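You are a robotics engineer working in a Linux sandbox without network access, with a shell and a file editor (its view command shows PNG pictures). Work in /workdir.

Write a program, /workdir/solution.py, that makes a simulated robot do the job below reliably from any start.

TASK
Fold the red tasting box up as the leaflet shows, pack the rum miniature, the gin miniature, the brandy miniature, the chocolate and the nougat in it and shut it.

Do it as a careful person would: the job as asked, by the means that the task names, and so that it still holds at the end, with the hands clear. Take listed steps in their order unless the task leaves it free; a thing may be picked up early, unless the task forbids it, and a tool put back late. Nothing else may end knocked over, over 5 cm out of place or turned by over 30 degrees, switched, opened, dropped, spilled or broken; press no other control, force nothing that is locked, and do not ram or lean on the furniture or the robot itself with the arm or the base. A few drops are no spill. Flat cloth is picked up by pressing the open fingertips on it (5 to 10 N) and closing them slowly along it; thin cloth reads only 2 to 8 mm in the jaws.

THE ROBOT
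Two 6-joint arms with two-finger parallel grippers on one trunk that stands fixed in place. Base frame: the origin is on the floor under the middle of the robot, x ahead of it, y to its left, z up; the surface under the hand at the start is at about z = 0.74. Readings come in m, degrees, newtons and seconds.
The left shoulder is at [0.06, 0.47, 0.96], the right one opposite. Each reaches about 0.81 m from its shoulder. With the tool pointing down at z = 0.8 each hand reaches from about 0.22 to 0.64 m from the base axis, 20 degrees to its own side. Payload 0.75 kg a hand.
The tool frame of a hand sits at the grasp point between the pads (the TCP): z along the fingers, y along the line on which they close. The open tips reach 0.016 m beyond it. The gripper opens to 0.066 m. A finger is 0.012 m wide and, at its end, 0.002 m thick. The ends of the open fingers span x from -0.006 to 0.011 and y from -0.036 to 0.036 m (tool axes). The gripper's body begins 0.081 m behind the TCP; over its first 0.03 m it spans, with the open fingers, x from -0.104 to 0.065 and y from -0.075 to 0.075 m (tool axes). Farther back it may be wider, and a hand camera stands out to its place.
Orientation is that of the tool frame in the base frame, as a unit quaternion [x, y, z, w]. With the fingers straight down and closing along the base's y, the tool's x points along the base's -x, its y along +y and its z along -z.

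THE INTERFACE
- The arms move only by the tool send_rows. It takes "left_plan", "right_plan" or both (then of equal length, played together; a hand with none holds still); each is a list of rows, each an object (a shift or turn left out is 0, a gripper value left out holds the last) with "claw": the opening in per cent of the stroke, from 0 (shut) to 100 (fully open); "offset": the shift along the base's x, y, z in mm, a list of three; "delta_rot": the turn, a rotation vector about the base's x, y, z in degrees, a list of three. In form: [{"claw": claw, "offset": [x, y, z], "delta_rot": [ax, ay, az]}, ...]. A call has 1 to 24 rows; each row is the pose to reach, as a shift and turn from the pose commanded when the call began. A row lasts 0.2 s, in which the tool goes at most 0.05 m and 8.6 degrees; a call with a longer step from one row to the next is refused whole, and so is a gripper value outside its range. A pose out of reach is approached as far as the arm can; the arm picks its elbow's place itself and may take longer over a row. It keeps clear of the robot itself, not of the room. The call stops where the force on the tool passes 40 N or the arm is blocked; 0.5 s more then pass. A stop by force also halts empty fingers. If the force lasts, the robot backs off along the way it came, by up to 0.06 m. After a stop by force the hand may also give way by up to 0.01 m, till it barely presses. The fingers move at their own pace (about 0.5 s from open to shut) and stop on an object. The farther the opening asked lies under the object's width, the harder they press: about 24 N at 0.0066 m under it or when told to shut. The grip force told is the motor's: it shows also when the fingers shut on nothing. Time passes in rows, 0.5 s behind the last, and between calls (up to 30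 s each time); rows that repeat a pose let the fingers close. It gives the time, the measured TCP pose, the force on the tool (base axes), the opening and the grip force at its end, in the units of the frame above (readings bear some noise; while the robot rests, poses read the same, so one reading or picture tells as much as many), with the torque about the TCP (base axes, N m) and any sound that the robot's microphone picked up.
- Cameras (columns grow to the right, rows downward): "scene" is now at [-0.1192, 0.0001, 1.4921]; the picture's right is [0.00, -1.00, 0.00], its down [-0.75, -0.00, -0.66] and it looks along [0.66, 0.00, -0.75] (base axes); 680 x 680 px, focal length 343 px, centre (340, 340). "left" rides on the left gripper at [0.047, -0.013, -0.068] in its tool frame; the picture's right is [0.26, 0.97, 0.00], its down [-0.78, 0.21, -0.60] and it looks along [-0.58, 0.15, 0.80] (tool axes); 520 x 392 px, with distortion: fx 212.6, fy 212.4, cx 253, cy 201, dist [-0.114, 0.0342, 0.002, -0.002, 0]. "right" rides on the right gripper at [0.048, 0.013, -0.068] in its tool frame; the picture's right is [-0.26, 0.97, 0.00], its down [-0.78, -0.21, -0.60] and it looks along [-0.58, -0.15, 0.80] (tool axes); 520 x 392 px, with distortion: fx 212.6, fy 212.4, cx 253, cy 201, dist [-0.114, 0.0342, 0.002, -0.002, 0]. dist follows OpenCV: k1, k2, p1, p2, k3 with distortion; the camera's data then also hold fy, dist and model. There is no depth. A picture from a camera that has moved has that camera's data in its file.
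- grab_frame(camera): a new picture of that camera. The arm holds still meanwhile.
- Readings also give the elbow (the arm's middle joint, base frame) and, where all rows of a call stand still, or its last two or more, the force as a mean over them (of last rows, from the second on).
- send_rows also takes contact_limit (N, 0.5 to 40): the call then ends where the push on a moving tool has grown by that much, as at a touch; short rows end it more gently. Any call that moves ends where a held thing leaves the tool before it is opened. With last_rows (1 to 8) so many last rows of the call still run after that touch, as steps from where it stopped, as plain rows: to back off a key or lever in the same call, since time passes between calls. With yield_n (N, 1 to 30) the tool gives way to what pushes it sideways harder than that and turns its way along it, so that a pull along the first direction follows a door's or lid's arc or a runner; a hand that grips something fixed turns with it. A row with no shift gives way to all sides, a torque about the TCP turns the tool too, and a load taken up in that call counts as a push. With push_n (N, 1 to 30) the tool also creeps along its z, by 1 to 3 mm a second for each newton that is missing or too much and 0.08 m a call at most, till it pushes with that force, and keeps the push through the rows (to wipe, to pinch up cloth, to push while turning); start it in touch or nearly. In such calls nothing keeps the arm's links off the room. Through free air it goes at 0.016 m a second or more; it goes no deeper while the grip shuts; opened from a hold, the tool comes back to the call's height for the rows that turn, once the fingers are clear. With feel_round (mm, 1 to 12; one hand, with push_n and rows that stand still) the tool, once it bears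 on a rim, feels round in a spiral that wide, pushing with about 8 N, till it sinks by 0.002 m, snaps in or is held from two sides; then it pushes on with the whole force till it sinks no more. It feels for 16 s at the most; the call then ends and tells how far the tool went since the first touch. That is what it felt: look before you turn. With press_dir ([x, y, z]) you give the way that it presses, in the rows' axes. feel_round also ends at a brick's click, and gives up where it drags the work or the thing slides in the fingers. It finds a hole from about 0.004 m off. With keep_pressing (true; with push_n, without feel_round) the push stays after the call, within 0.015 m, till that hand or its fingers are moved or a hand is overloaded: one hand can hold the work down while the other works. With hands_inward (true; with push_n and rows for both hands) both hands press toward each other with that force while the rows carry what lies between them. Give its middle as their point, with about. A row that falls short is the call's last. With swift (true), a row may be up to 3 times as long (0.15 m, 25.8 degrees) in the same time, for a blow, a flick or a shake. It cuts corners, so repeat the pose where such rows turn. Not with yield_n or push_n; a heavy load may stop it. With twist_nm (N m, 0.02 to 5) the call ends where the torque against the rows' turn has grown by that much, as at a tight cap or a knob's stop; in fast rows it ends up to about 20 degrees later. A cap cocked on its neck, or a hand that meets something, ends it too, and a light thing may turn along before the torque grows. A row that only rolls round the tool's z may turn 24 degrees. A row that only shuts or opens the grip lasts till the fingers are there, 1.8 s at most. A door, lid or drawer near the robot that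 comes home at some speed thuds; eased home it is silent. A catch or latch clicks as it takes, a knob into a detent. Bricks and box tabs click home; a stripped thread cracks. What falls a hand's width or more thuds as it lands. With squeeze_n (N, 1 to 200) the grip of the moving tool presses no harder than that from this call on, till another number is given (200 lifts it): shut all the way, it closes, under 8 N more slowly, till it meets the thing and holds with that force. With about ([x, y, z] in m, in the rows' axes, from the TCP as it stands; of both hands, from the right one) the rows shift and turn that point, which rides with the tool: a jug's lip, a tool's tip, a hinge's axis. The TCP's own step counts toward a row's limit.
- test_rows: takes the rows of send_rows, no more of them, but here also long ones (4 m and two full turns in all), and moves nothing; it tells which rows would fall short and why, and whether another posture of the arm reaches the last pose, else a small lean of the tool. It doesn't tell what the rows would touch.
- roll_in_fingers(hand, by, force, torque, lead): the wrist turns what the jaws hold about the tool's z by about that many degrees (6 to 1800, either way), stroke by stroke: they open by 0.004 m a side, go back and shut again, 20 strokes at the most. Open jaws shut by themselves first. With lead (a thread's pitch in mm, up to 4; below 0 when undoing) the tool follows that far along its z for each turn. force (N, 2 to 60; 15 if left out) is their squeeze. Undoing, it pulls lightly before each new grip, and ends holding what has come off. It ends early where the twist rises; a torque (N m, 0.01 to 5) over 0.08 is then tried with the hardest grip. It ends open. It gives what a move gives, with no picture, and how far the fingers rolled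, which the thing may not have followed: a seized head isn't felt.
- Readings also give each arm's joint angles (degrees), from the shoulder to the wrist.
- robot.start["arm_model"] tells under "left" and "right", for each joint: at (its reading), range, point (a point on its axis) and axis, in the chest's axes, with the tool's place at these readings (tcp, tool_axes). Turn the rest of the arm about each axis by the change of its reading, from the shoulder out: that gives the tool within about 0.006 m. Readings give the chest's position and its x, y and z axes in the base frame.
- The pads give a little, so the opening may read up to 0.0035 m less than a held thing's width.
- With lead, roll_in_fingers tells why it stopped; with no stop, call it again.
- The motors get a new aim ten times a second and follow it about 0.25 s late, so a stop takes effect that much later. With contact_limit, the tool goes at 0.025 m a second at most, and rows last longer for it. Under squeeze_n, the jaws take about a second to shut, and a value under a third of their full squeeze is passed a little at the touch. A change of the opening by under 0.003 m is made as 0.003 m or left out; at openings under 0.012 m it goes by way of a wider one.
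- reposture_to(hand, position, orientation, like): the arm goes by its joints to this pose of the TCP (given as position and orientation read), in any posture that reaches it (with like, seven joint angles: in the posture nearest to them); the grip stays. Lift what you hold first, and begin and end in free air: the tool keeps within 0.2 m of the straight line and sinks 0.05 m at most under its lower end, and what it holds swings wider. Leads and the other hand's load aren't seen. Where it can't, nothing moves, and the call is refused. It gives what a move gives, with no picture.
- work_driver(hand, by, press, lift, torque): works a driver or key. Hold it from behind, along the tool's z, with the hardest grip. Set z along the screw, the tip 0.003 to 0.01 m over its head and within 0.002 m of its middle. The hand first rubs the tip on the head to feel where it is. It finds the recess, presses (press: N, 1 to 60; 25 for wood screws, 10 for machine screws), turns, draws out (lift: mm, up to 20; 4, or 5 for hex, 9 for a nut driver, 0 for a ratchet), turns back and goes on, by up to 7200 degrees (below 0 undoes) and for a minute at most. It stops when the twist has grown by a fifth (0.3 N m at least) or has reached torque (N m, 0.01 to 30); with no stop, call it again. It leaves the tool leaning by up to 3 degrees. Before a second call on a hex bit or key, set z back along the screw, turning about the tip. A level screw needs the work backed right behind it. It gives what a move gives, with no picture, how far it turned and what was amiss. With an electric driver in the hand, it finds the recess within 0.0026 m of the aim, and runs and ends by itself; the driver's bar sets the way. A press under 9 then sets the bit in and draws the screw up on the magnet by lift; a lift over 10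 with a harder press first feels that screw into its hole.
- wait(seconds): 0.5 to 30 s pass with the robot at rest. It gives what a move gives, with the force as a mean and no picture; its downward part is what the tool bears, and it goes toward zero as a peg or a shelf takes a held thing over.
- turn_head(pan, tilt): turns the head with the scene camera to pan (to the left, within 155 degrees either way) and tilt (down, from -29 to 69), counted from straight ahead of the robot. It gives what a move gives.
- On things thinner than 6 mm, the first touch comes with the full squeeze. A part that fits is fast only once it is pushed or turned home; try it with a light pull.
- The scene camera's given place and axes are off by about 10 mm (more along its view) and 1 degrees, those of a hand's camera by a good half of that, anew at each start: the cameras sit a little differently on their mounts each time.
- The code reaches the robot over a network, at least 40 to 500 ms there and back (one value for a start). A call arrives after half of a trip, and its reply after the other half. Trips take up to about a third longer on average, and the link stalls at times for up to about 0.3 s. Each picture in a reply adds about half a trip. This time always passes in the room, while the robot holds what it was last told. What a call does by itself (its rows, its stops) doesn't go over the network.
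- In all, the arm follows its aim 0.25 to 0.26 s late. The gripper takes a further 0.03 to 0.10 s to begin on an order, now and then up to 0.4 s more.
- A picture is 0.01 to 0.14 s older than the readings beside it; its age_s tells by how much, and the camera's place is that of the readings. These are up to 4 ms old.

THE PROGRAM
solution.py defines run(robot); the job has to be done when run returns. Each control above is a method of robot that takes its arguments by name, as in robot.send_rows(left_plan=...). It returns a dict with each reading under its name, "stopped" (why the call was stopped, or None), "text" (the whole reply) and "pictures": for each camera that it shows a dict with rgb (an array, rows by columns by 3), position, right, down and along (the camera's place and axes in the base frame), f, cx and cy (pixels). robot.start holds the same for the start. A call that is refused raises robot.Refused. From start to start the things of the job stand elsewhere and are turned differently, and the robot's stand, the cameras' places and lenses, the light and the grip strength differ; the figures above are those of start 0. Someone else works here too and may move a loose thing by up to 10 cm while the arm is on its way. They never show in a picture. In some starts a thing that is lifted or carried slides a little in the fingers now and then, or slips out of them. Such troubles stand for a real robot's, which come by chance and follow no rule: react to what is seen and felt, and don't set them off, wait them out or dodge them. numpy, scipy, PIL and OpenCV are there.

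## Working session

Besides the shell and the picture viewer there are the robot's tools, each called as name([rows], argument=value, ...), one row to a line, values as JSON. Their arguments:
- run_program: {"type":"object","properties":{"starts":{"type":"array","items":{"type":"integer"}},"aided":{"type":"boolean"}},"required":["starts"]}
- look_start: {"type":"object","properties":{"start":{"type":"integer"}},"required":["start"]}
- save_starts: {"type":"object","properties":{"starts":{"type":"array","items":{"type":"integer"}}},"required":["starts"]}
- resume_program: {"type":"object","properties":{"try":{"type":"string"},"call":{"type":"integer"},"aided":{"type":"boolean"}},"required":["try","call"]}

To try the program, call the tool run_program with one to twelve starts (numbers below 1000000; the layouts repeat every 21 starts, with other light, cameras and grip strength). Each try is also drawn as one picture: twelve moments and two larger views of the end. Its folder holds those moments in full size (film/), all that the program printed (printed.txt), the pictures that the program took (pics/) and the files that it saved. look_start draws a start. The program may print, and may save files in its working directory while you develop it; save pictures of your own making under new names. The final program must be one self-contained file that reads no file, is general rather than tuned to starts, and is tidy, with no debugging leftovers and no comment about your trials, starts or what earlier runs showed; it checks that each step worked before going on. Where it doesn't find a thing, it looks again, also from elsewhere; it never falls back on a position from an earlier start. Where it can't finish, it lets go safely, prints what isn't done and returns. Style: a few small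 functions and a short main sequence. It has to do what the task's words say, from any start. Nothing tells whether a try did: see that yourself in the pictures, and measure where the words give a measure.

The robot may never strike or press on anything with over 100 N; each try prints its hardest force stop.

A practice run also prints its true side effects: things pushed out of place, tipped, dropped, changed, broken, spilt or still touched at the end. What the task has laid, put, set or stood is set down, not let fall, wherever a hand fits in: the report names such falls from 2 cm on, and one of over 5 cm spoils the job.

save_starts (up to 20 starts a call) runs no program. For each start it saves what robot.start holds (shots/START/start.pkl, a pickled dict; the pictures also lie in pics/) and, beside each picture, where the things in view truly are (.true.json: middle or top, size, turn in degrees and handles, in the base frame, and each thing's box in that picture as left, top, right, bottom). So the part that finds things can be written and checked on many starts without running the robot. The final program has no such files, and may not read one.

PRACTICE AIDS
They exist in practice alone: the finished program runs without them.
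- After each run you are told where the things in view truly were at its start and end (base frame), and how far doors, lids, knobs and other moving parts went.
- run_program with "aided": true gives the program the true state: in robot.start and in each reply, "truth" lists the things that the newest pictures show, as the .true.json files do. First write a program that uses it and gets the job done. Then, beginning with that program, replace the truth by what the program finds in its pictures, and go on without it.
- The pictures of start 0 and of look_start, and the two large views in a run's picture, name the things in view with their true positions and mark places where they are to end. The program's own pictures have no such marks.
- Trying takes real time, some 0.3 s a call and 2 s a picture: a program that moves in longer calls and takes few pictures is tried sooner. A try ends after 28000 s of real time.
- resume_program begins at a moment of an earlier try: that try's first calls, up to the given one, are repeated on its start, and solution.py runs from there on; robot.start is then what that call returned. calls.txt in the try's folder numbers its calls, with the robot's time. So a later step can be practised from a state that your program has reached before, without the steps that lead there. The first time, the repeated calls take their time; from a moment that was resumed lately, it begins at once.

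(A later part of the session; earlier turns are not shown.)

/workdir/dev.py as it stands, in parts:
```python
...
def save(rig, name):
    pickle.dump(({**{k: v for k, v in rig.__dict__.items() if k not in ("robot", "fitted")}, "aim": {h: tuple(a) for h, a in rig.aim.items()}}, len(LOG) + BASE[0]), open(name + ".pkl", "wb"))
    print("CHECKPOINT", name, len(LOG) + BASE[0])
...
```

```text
truly, at the start (base frame, m): red tasting box middle [0.37, 0.004, 0.741], turned -13.0 degrees; rum miniature middle [0.236, -0.177, 0.75], turned 20.0 degrees; red tasting box inside top [0.371, 0.006, 0.743], turned -13.0 degrees; gin miniature middle [0.453, -0.271, 0.75], turned -128.0 degrees; brandy miniature middle [0.309, -0.329, 0.75], turned 50.0 degrees; chocolate middle [0.486, 0.378, 0.749], turned -20.0 degrees; nougat middle [0.544, 0.483, 0.749], turned 127.0 degrees; red tasting box inner wall middle [0.334, -0.146, 0.741], turned to -0.0 degrees (shut 90.0, open 0.0); red tasting box wall top middle [0.34, -0.12, 0.741], turned to -0.0 degrees (shut 90.0, open 0.0); red tasting box front wall middle [0.347, -0.094, 0.741], turned to -0.0 degrees (shut 90.0, open 0.0); red tasting box left front ear middle [0.224, -0.066, 0.741], turned to -0.0 degrees (shut 90.0, open 0.0); red tasting box right front ear middle [0.468, -0.125, 0.741], turned to -0.0 degrees (shut 90.0, open 0.0); red tasting box left back ear middle [0.272, 0.131, 0.741], turned to 0.0 degrees (shut 90.0, open 0.0); red tasting box left lid wing middle [0.305, 0.225, 0.741], turned to 0.0 degrees (shut 90.0, open 0.0); red tasting box left side middle [0.248, 0.034, 0.741], turned to 0.0 degrees (shut 90.0, open 0.0); red tasting box back wall middle [0.394, 0.102, 0.741], turned to -0.0 degrees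 (shut 90.0, open 0.0)
truly, at the end (base frame, m): red tasting box middle [0.386, 0.015, 0.741], turned 3.0 degrees; rum miniature middle [0.442, 0.005, 0.753], turned 3.0 degrees; red tasting box inside top [0.386, 0.016, 0.743], turned 3.0 degrees; gin miniature middle [0.334, -0.001, 0.753], turned 1.0 degrees; brandy miniature middle [0.389, 0.002, 0.753], turned 3.0 degrees; chocolate middle [0.43, 0.071, 0.752], turned -177.0 degrees; nougat middle [0.337, 0.066, 0.752], turned 3.0 degrees; red tasting box back wall middle [0.382, 0.091, 0.766], turned to 90.3 degrees (shut 90.0, open 0.0); red tasting box left back ear middle [0.308, 0.084, 0.766], turned to 89.8 degrees (shut 90.0, open 0.0); red tasting box wall top middle [0.39, -0.059, 0.789], turned to 92.2 degrees (shut 90.0, open 0.0); red tasting box right back ear middle [0.457, 0.092, 0.766], turned to 89.8 degrees (shut 90.0, open 0.0); red tasting box front wall middle [0.39, -0.062, 0.766], turned to 89.4 degrees (shut 90.0, open 0.0); red tasting box inner wall middle [0.39, -0.055, 0.766], turned to 86.9 degrees (shut 90.0, open 0.0)
truly, parts that move: red tasting box inner wall turns from 90 (shut) to 0 (open) degrees: -0 at the start, -0 to 132.4 on the way, 86.9 at the end; red tasting box wall top turns from 90 (shut) to 0 (open) degrees: -0 at the start, -0.9 to 94 on the way, 92.2 at the end; red tasting box front wall turns from 90 (shut) to 0 (open) degrees: -0 at the start, -1.1 to 90.6 on the way, 89.4 at the end; red tasting box left front ear turns from 90 (shut) to 0 (open) degrees: -0 at the start, -3.3 to 149.4 on the way, 89.6 at the end; red tasting box right front ear turns from 90 (shut) to 0 (open) degrees: -0 at the start, -7.8 to 149.5 on the way, 89.6 at the end; red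 tasting box left back ear turns from 90 (shut) to 0 (open) degrees: 0 at the start, -3.4 to 149.6 on the way, 89.8 at the end; red tasting box left lid wing turns from 90 (shut) to 0 (open) degrees: 0 at the start, 0 to 137.3 on the way, 87.8 at the end; red tasting box left side turns from 90 (shut) to 0 (open) degrees: 0 at the start, 0 to 136.8 on the way, 89.7 at the end
The box is folded, packed and shut.

start 1021: the program ran to its end; ended at 1628 s after 802 calls; force stops 0; side effects: none; picture: runs/098_start1021/film.png
truly, at the start (base frame, m): red tasting box middle [0.316, -0.079, 0.741], turned -2.0 degrees; rum miniature middle [0.243, -0.39, 0.75], turned -27.0 degrees; red tasting box inside top [0.316, -0.077, 0.743], turned -2.0 degrees; gin miniature middle [0.549, -0.313, 0.75], turned 102.0 degrees; brandy miniature middle [0.4, -0.473, 0.75], turned 94.0 degrees; chocolate middle [0.368, 0.368, 0.749], turned -67.0 degrees; nougat middle [0.507, 0.199, 0.749], turned 90.0 degrees; red tasting box lid middle [0.324, 0.118, 0.741], turned to 0.0 degrees (shut 90.0, open 0.0); red tasting box back wall middle [0.32, 0.022, 0.741], turned to -0.0 degrees (shut 90.0, open 0.0); red tasting box inner wall middle [0.31, -0.233, 0.741], turned to -0.0 degrees (shut 90.0, open 0.0); red tasting box wall top middle [0.311, -0.207, 0.741], turned to -0.0 degrees (shut 90.0, open 0.0); red tasting box right lid wing middle [0.44, 0.116, 0.741], turned to 0.0 degrees (shut 90.0, open 0.0); red tasting box right back ear middle [0.446, 0.016, 0.741], turned to 0.0 degrees (shut 90.0, open 0.0); red tasting box front wall middle [0.312, -0.179, 0.741], turned to -0.0 degrees (shut 90.0, open 0.0); red tasting box lid flap middle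 [0.328, 0.209, 0.741], turned to 0.0 degrees (shut 90.0, open 0.0); red tasting box left lid wing middle [0.209, 0.125, 0.741], turned to 0.0 degrees (shut 90.0, open 0.0)
truly, at the end (base frame, m): red tasting box middle [0.383, 0.013, 0.741], turned 3.0 degrees; rum miniature middle [0.44, 0.002, 0.753], turned 4.0 degrees; red tasting box inside top [0.383, 0.014, 0.743], turned 3.0 degrees; gin miniature middle [0.331, -0.004, 0.753], turned 2.0 degrees; brandy miniature middle [0.386, 0.0, 0.753], turned 3.0 degrees; chocolate middle [0.429, 0.069, 0.752], turned 2.0 degrees; nougat middle [0.334, 0.064, 0.752], turned -177.0 degrees; red tasting box back wall middle [0.379, 0.089, 0.766], turned to 90.3 degrees (shut 90.0, open 0.0); red tasting box left back ear middle [0.305, 0.082, 0.766], turned to 89.8 degrees (shut 90.0, open 0.0); red tasting box wall top middle [0.387, -0.061, 0.79], turned to 90.3 degrees (shut 90.0, open 0.0); red tasting box right back ear middle [0.454, 0.09, 0.766], turned to 89.8 degrees (shut 90.0, open 0.0); red tasting box front wall middle [0.387, -0.064, 0.766], turned to 89.4 degrees (shut 90.0, open 0.0); red tasting box inner wall middle [0.387, -0.057, 0.766], turned to 88.8 degrees (shut 90.0, open 0.0)
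truly, parts that move: red tasting box lid turns from 90 (shut) to 0 (open) degrees: 0 at the start, -1.6 to 92.4 on the way, 92.4 at the end; red tasting box back wall turns from 90 (shut) to 0 (open) degrees: -0 at the start, -2.3 to 90.5 on the way, 90.3 at the end; red tasting box inner wall turns from 90 (shut) to 0 (open) degrees: -0 at the start, -0 to 131.4 on the way, 88.8 at the end; red tasting box wall top turns from 90 (shut) to 0 (open) degrees: -0 at the start, -0.9 to 92.1 on the way, 90.3 at the end; red tasting box right lid wing turns from 90 (shut) to 0 (open) degrees: 0 at the start, 0 to 139.5 on the way, 87.8 at the end; red tasting box right back ear turns from 90 (shut) to 0 (open) degrees: 0 at the start, -7.8 to 150.7 on the way, 89.8 at the end; red tasting box front wall turns from 90 (shut) to 0 (open) degrees: -0 at the start, -0.8 to 90.6 on the way, 89.4 at the end; red tasting box lid flap turns from 90 (shut) to 0 (open) degrees: 0 at the start, 0 to 137.3 on the way, 87.8 at the end
The box is folded, packed and shut.

start 1027: the program ran to its end; ended at 1897 s after 786 calls; force stops 0; side effects: none; picture: runs/098_start1027/film.png
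truly, at the start (base frame, m): red tasting box middle [0.399, -0.024, 0.741], turned -4.0 degrees; rum miniature middle [0.287, -0.279, 0.75], turned 180.0 degrees; red tasting box inside top [0.399, -0.022, 0.743], turned -4.0 degrees; gin miniature middle [0.404, -0.297, 0.75], turned -104.0 degrees; brandy miniature middle [0.397, -0.482, 0.75], turned -76.0 degrees; chocolate middle [0.364, 0.359, 0.749], turned -86.0 degrees; nougat middle [0.636, 0.298, 0.749], turned -16.0 degrees; red tasting box left back ear middle [0.281, 0.086, 0.741], turned to 0.0 degrees (shut 90.0, open 0.0); red tasting box left lid wing middle [0.299, 0.184, 0.741], turned to 0.0 degrees (shut 90.0, open 0.0); red tasting box left side middle [0.273, -0.014, 0.741], turned to 0.0 degrees (shut 90.0, open 0.0); red tasting box back wall middle [0.406, 0.077, 0.741], turned to -0.0 degrees (shut 90.0, open 0.0); red tasting box inner wall middle [0.386, -0.178, 0.741], turned to 0.0 degrees (shut 90.0, open 0.0); red tasting box left front ear middle [0.265, -0.116, 0.741], turned to -0.0 degrees (shut 90.0, open 0.0); red tasting box wall top middle [0.389, -0.152, 0.741], turned to -0.0 degrees (shut 90.0, open 0.0); red tasting box lid middle [0.414, 0.172, 0.741], turned to 0.0 degrees (shut 90.0, open 0.0); red tasting box front wall middle [0.391, -0.124, 0.741], turned to -0.0 degrees (shut 90.0, open 0.0)
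truly, at the end (base frame, m): red tasting box middle [0.396, 0.016, 0.741], turned 1.0 degrees; rum miniature middle [0.451, 0.005, 0.753], turned 0.0 degrees; red tasting box inside top [0.396, 0.018, 0.743], turned 1.0 degrees; gin miniature middle [0.341, 0.003, 0.753], turned 1.0 degrees; brandy miniature middle [0.395, 0.001, 0.753], turned 1.0 degrees; chocolate middle [0.441, 0.07, 0.752], turned -180.0 degrees; nougat middle [0.348, 0.069, 0.752], turned 2.0 degrees; red tasting box left back ear middle [0.32, 0.089, 0.766], turned to 89.8 degrees (shut 90.0, open 0.0); red tasting box back wall middle [0.395, 0.093, 0.766], turned to 90.2 degrees (shut 90.0, open 0.0); red tasting box wall top middle [0.397, -0.057, 0.79], turned to 90.2 degrees (shut 90.0, open 0.0); red tasting box right back ear middle [0.47, 0.091, 0.766], turned to 89.8 degrees (shut 90.0, open 0.0); red tasting box front wall middle [0.397, -0.06, 0.766], turned to 89.4 degrees (shut 90.0, open 0.0); red tasting box inner wall middle [0.397, -0.053, 0.766], turned to 88.9 degrees (shut 90.0, open 0.0)
truly, parts that move: red tasting box left back ear turns from 90 (shut) to 0 (open) degrees: 0 at the start, -4 to 149.9 on the way, 89.8 at the end; red tasting box left lid wing turns from 90 (shut) to 0 (open) degrees: 0 at the start, 0 to 137 on the way, 87.8 at the end; red tasting box left side turns from 90 (shut) to 0 (open) degrees: 0 at the start, 0 to 137.2 on the way, 89.5 at the end; red tasting box back wall turns from 90 (shut) to 0 (open) degrees: -0 at the start, -2.7 to 90.5 on the way, 90.2 at the end; red tasting box inner wall turns from 90 (shut) to 0 (open) degrees: 0 at the start, 0 to 133 on the way, 88.9 at the end; red tasting box left front ear turns from 90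 (shut) to 0 (open) degrees: -0 at the start, -3.8 to 150.7 on the way, 90 at the end; red tasting box wall top turns from 90 (shut) to 0 (open) degrees: -0 at the start, -1 to 92.1 on the way, 90.2 at the end; red tasting box lid turns from 90 (shut) to 0 (open) degrees: 0 at the start, -0.1 to 92.4 on the way, 92.4 at the end
The box is folded, packed and shut.
```

```bash
cd /workdir
md5sum solution.py runs/098_start1011/solution.py; ls runs/098_start1011/film | tail -5; grep -n "#" solution.py | grep -v -- "-----" | cut -c1-130
python3 - <<'E'
from PIL import Image, ImageDraw
import glob
ds=sorted(glob.glob('runs/098_start*'))
W=Image.new('RGB',(4*480,3*400))
for i,d in enumerate(ds):
    f=sorted(glob.glob(d+'/pics/*_scene.png'),key=lambda p:int(p.split('/')[-1].split('_')[0]))[-1]
    im=Image.open(f).convert('RGB').crop((220,235,460,435)).resize((480,400),Image.LANCZOS)
    ImageDraw.Draw(im).text((5,385),d[-4:],fill=(255,255,0))
    W.paste(im,((i%4)*480,(i//4)*400))
W.save('v/a.png')
E
```

```text
01dc96f9a809d8812b4ceebcf71fe1dd  solution.py
01dc96f9a809d8812b4ceebcf71fe1dd  runs/098_start1011/solution.py
07_1304s.png
08_1433s.png
09_1501s.png
10_1572s.png
11_1608s.png
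431:# Logarithms of each colour's red, green and blue over the table's.
509:# An aim: a true tool pose (in the box's frame unless on_box is false), an opening, and the load the tool is to exert.
512:# An arm's errors are its joints' offsets, its shoulder's shift and its camera's tilt: their size, and a move's share.
1212:# A spot is (x, y, yaw, z) of an item's underside. A route gives the spots that it may end at, whether they are in the
1213:# box's frame, the way in as (y, z) offsets from the spot, the grip's place along the item, and the jaws' allowed rolls.
1230:# Searches for an item in a close picture: how far round its spot, over which yaws, and with what size of cell.
```

View /workdir/v/a.png

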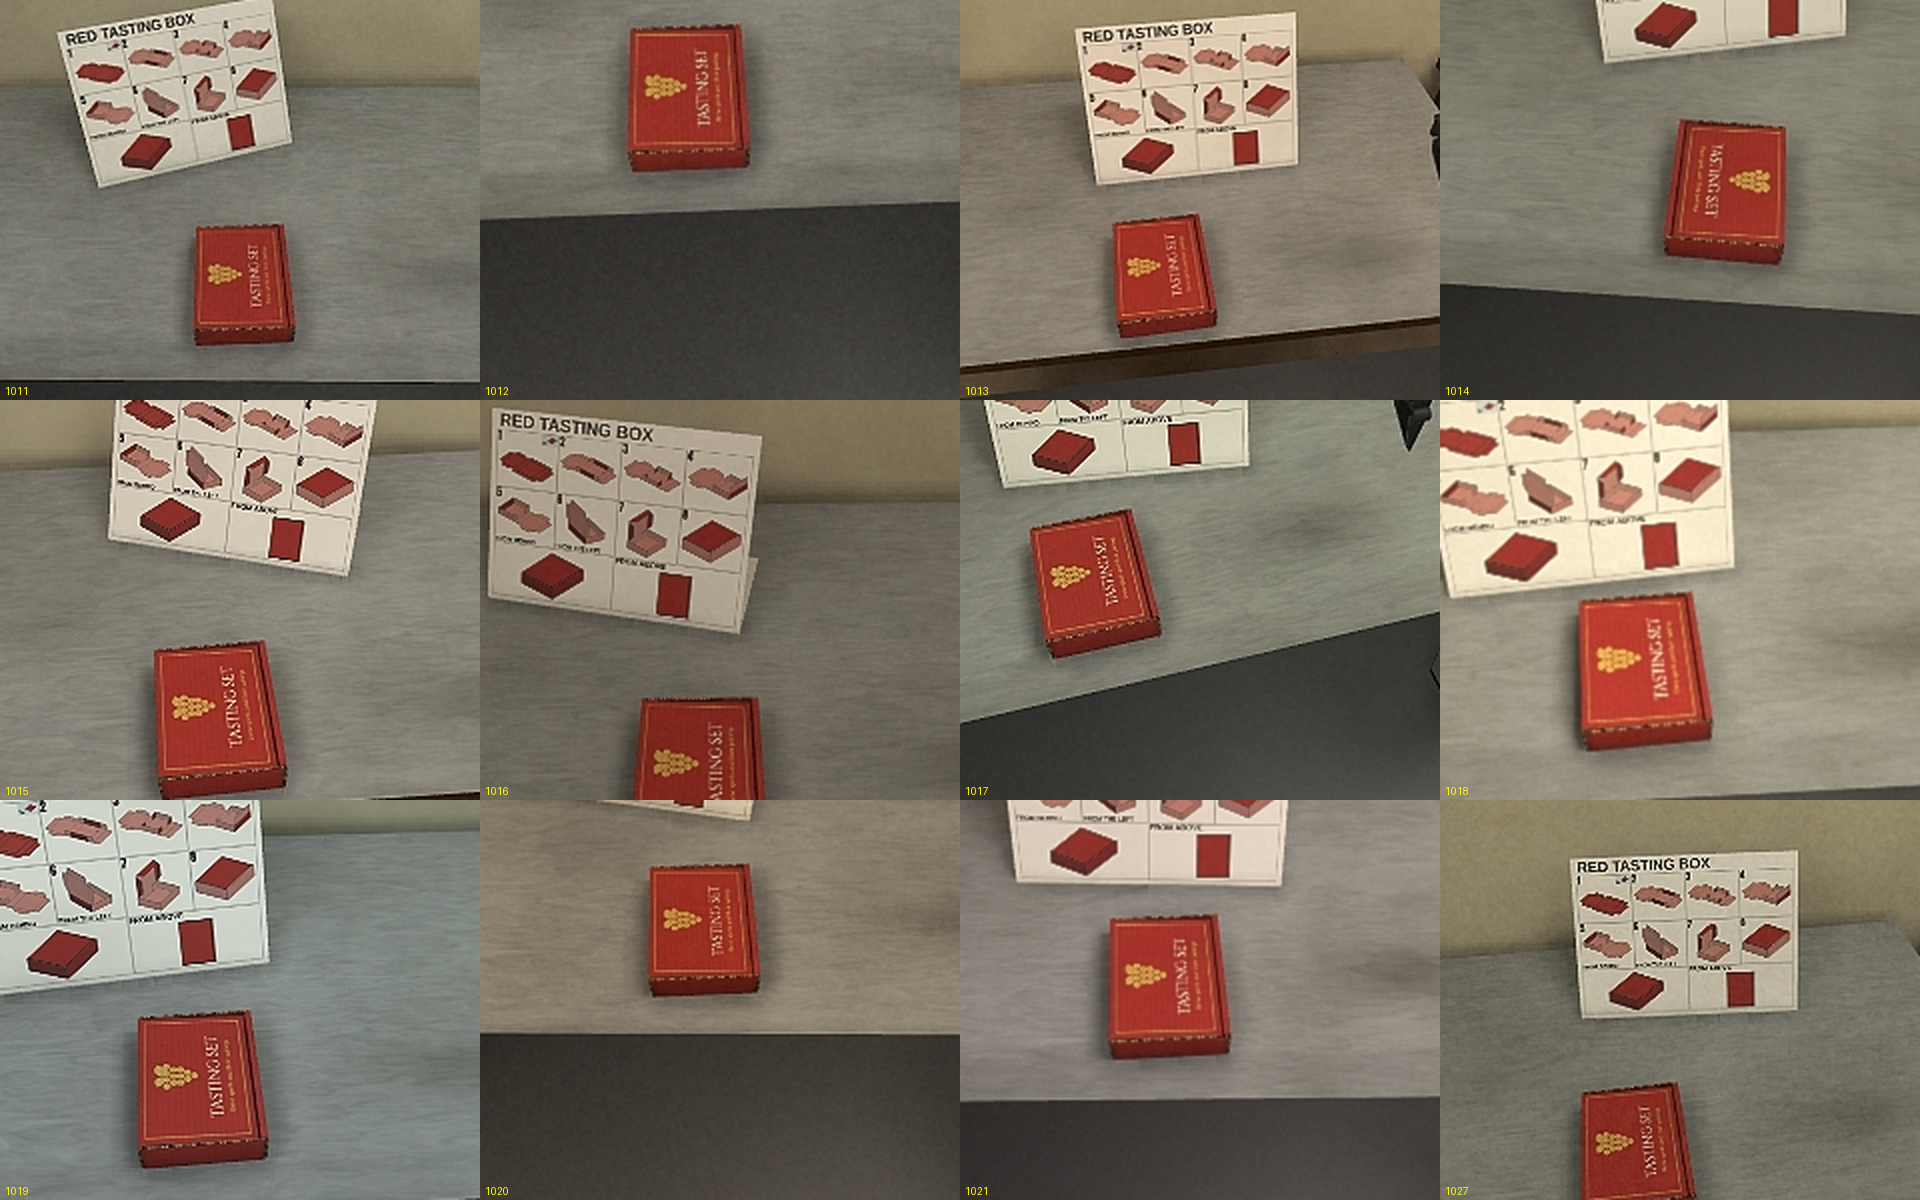

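View /workdir/runs/098_start1013/film.png

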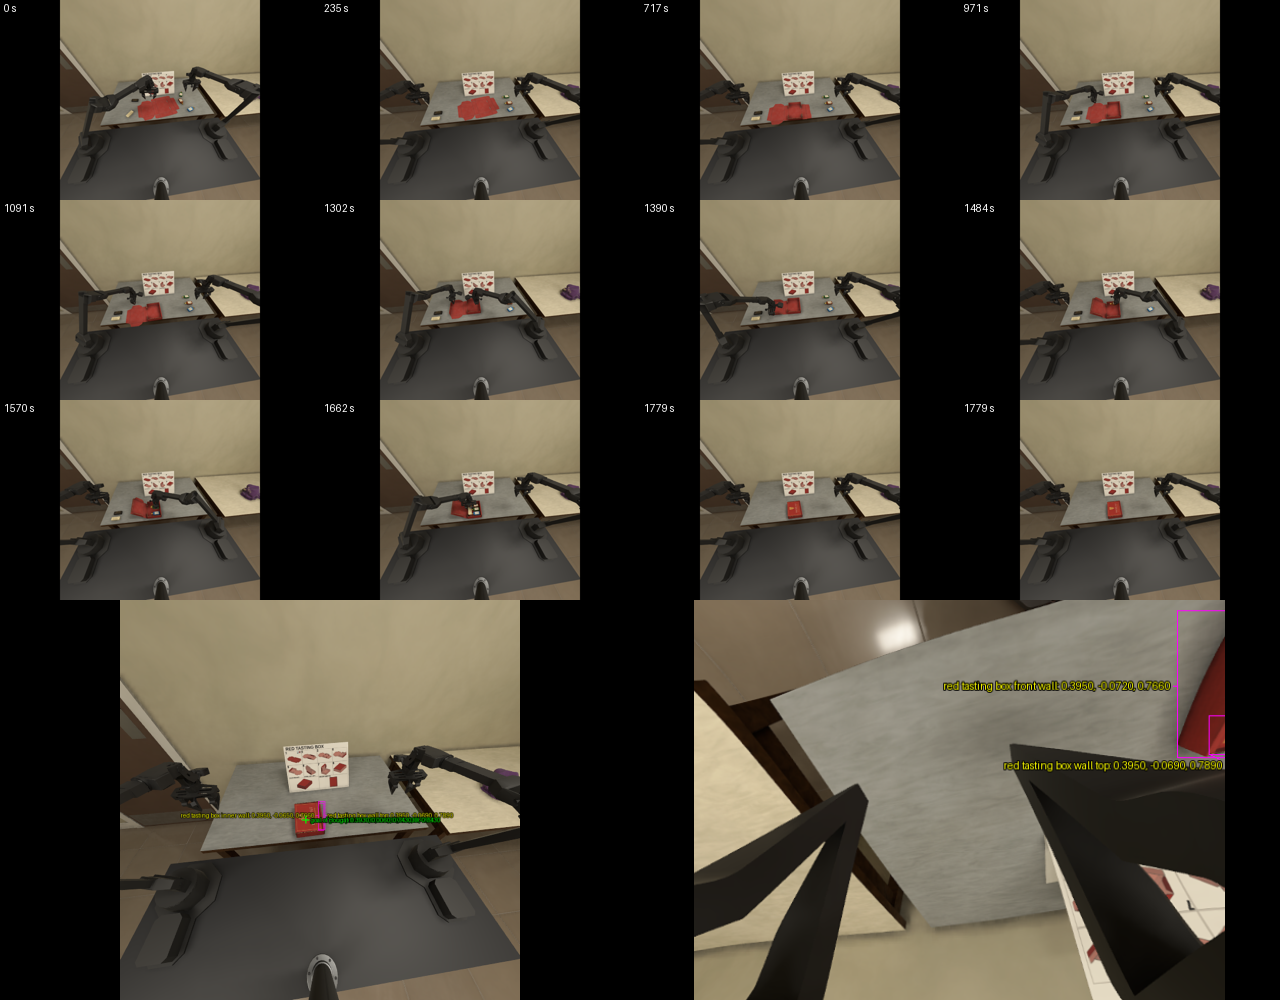

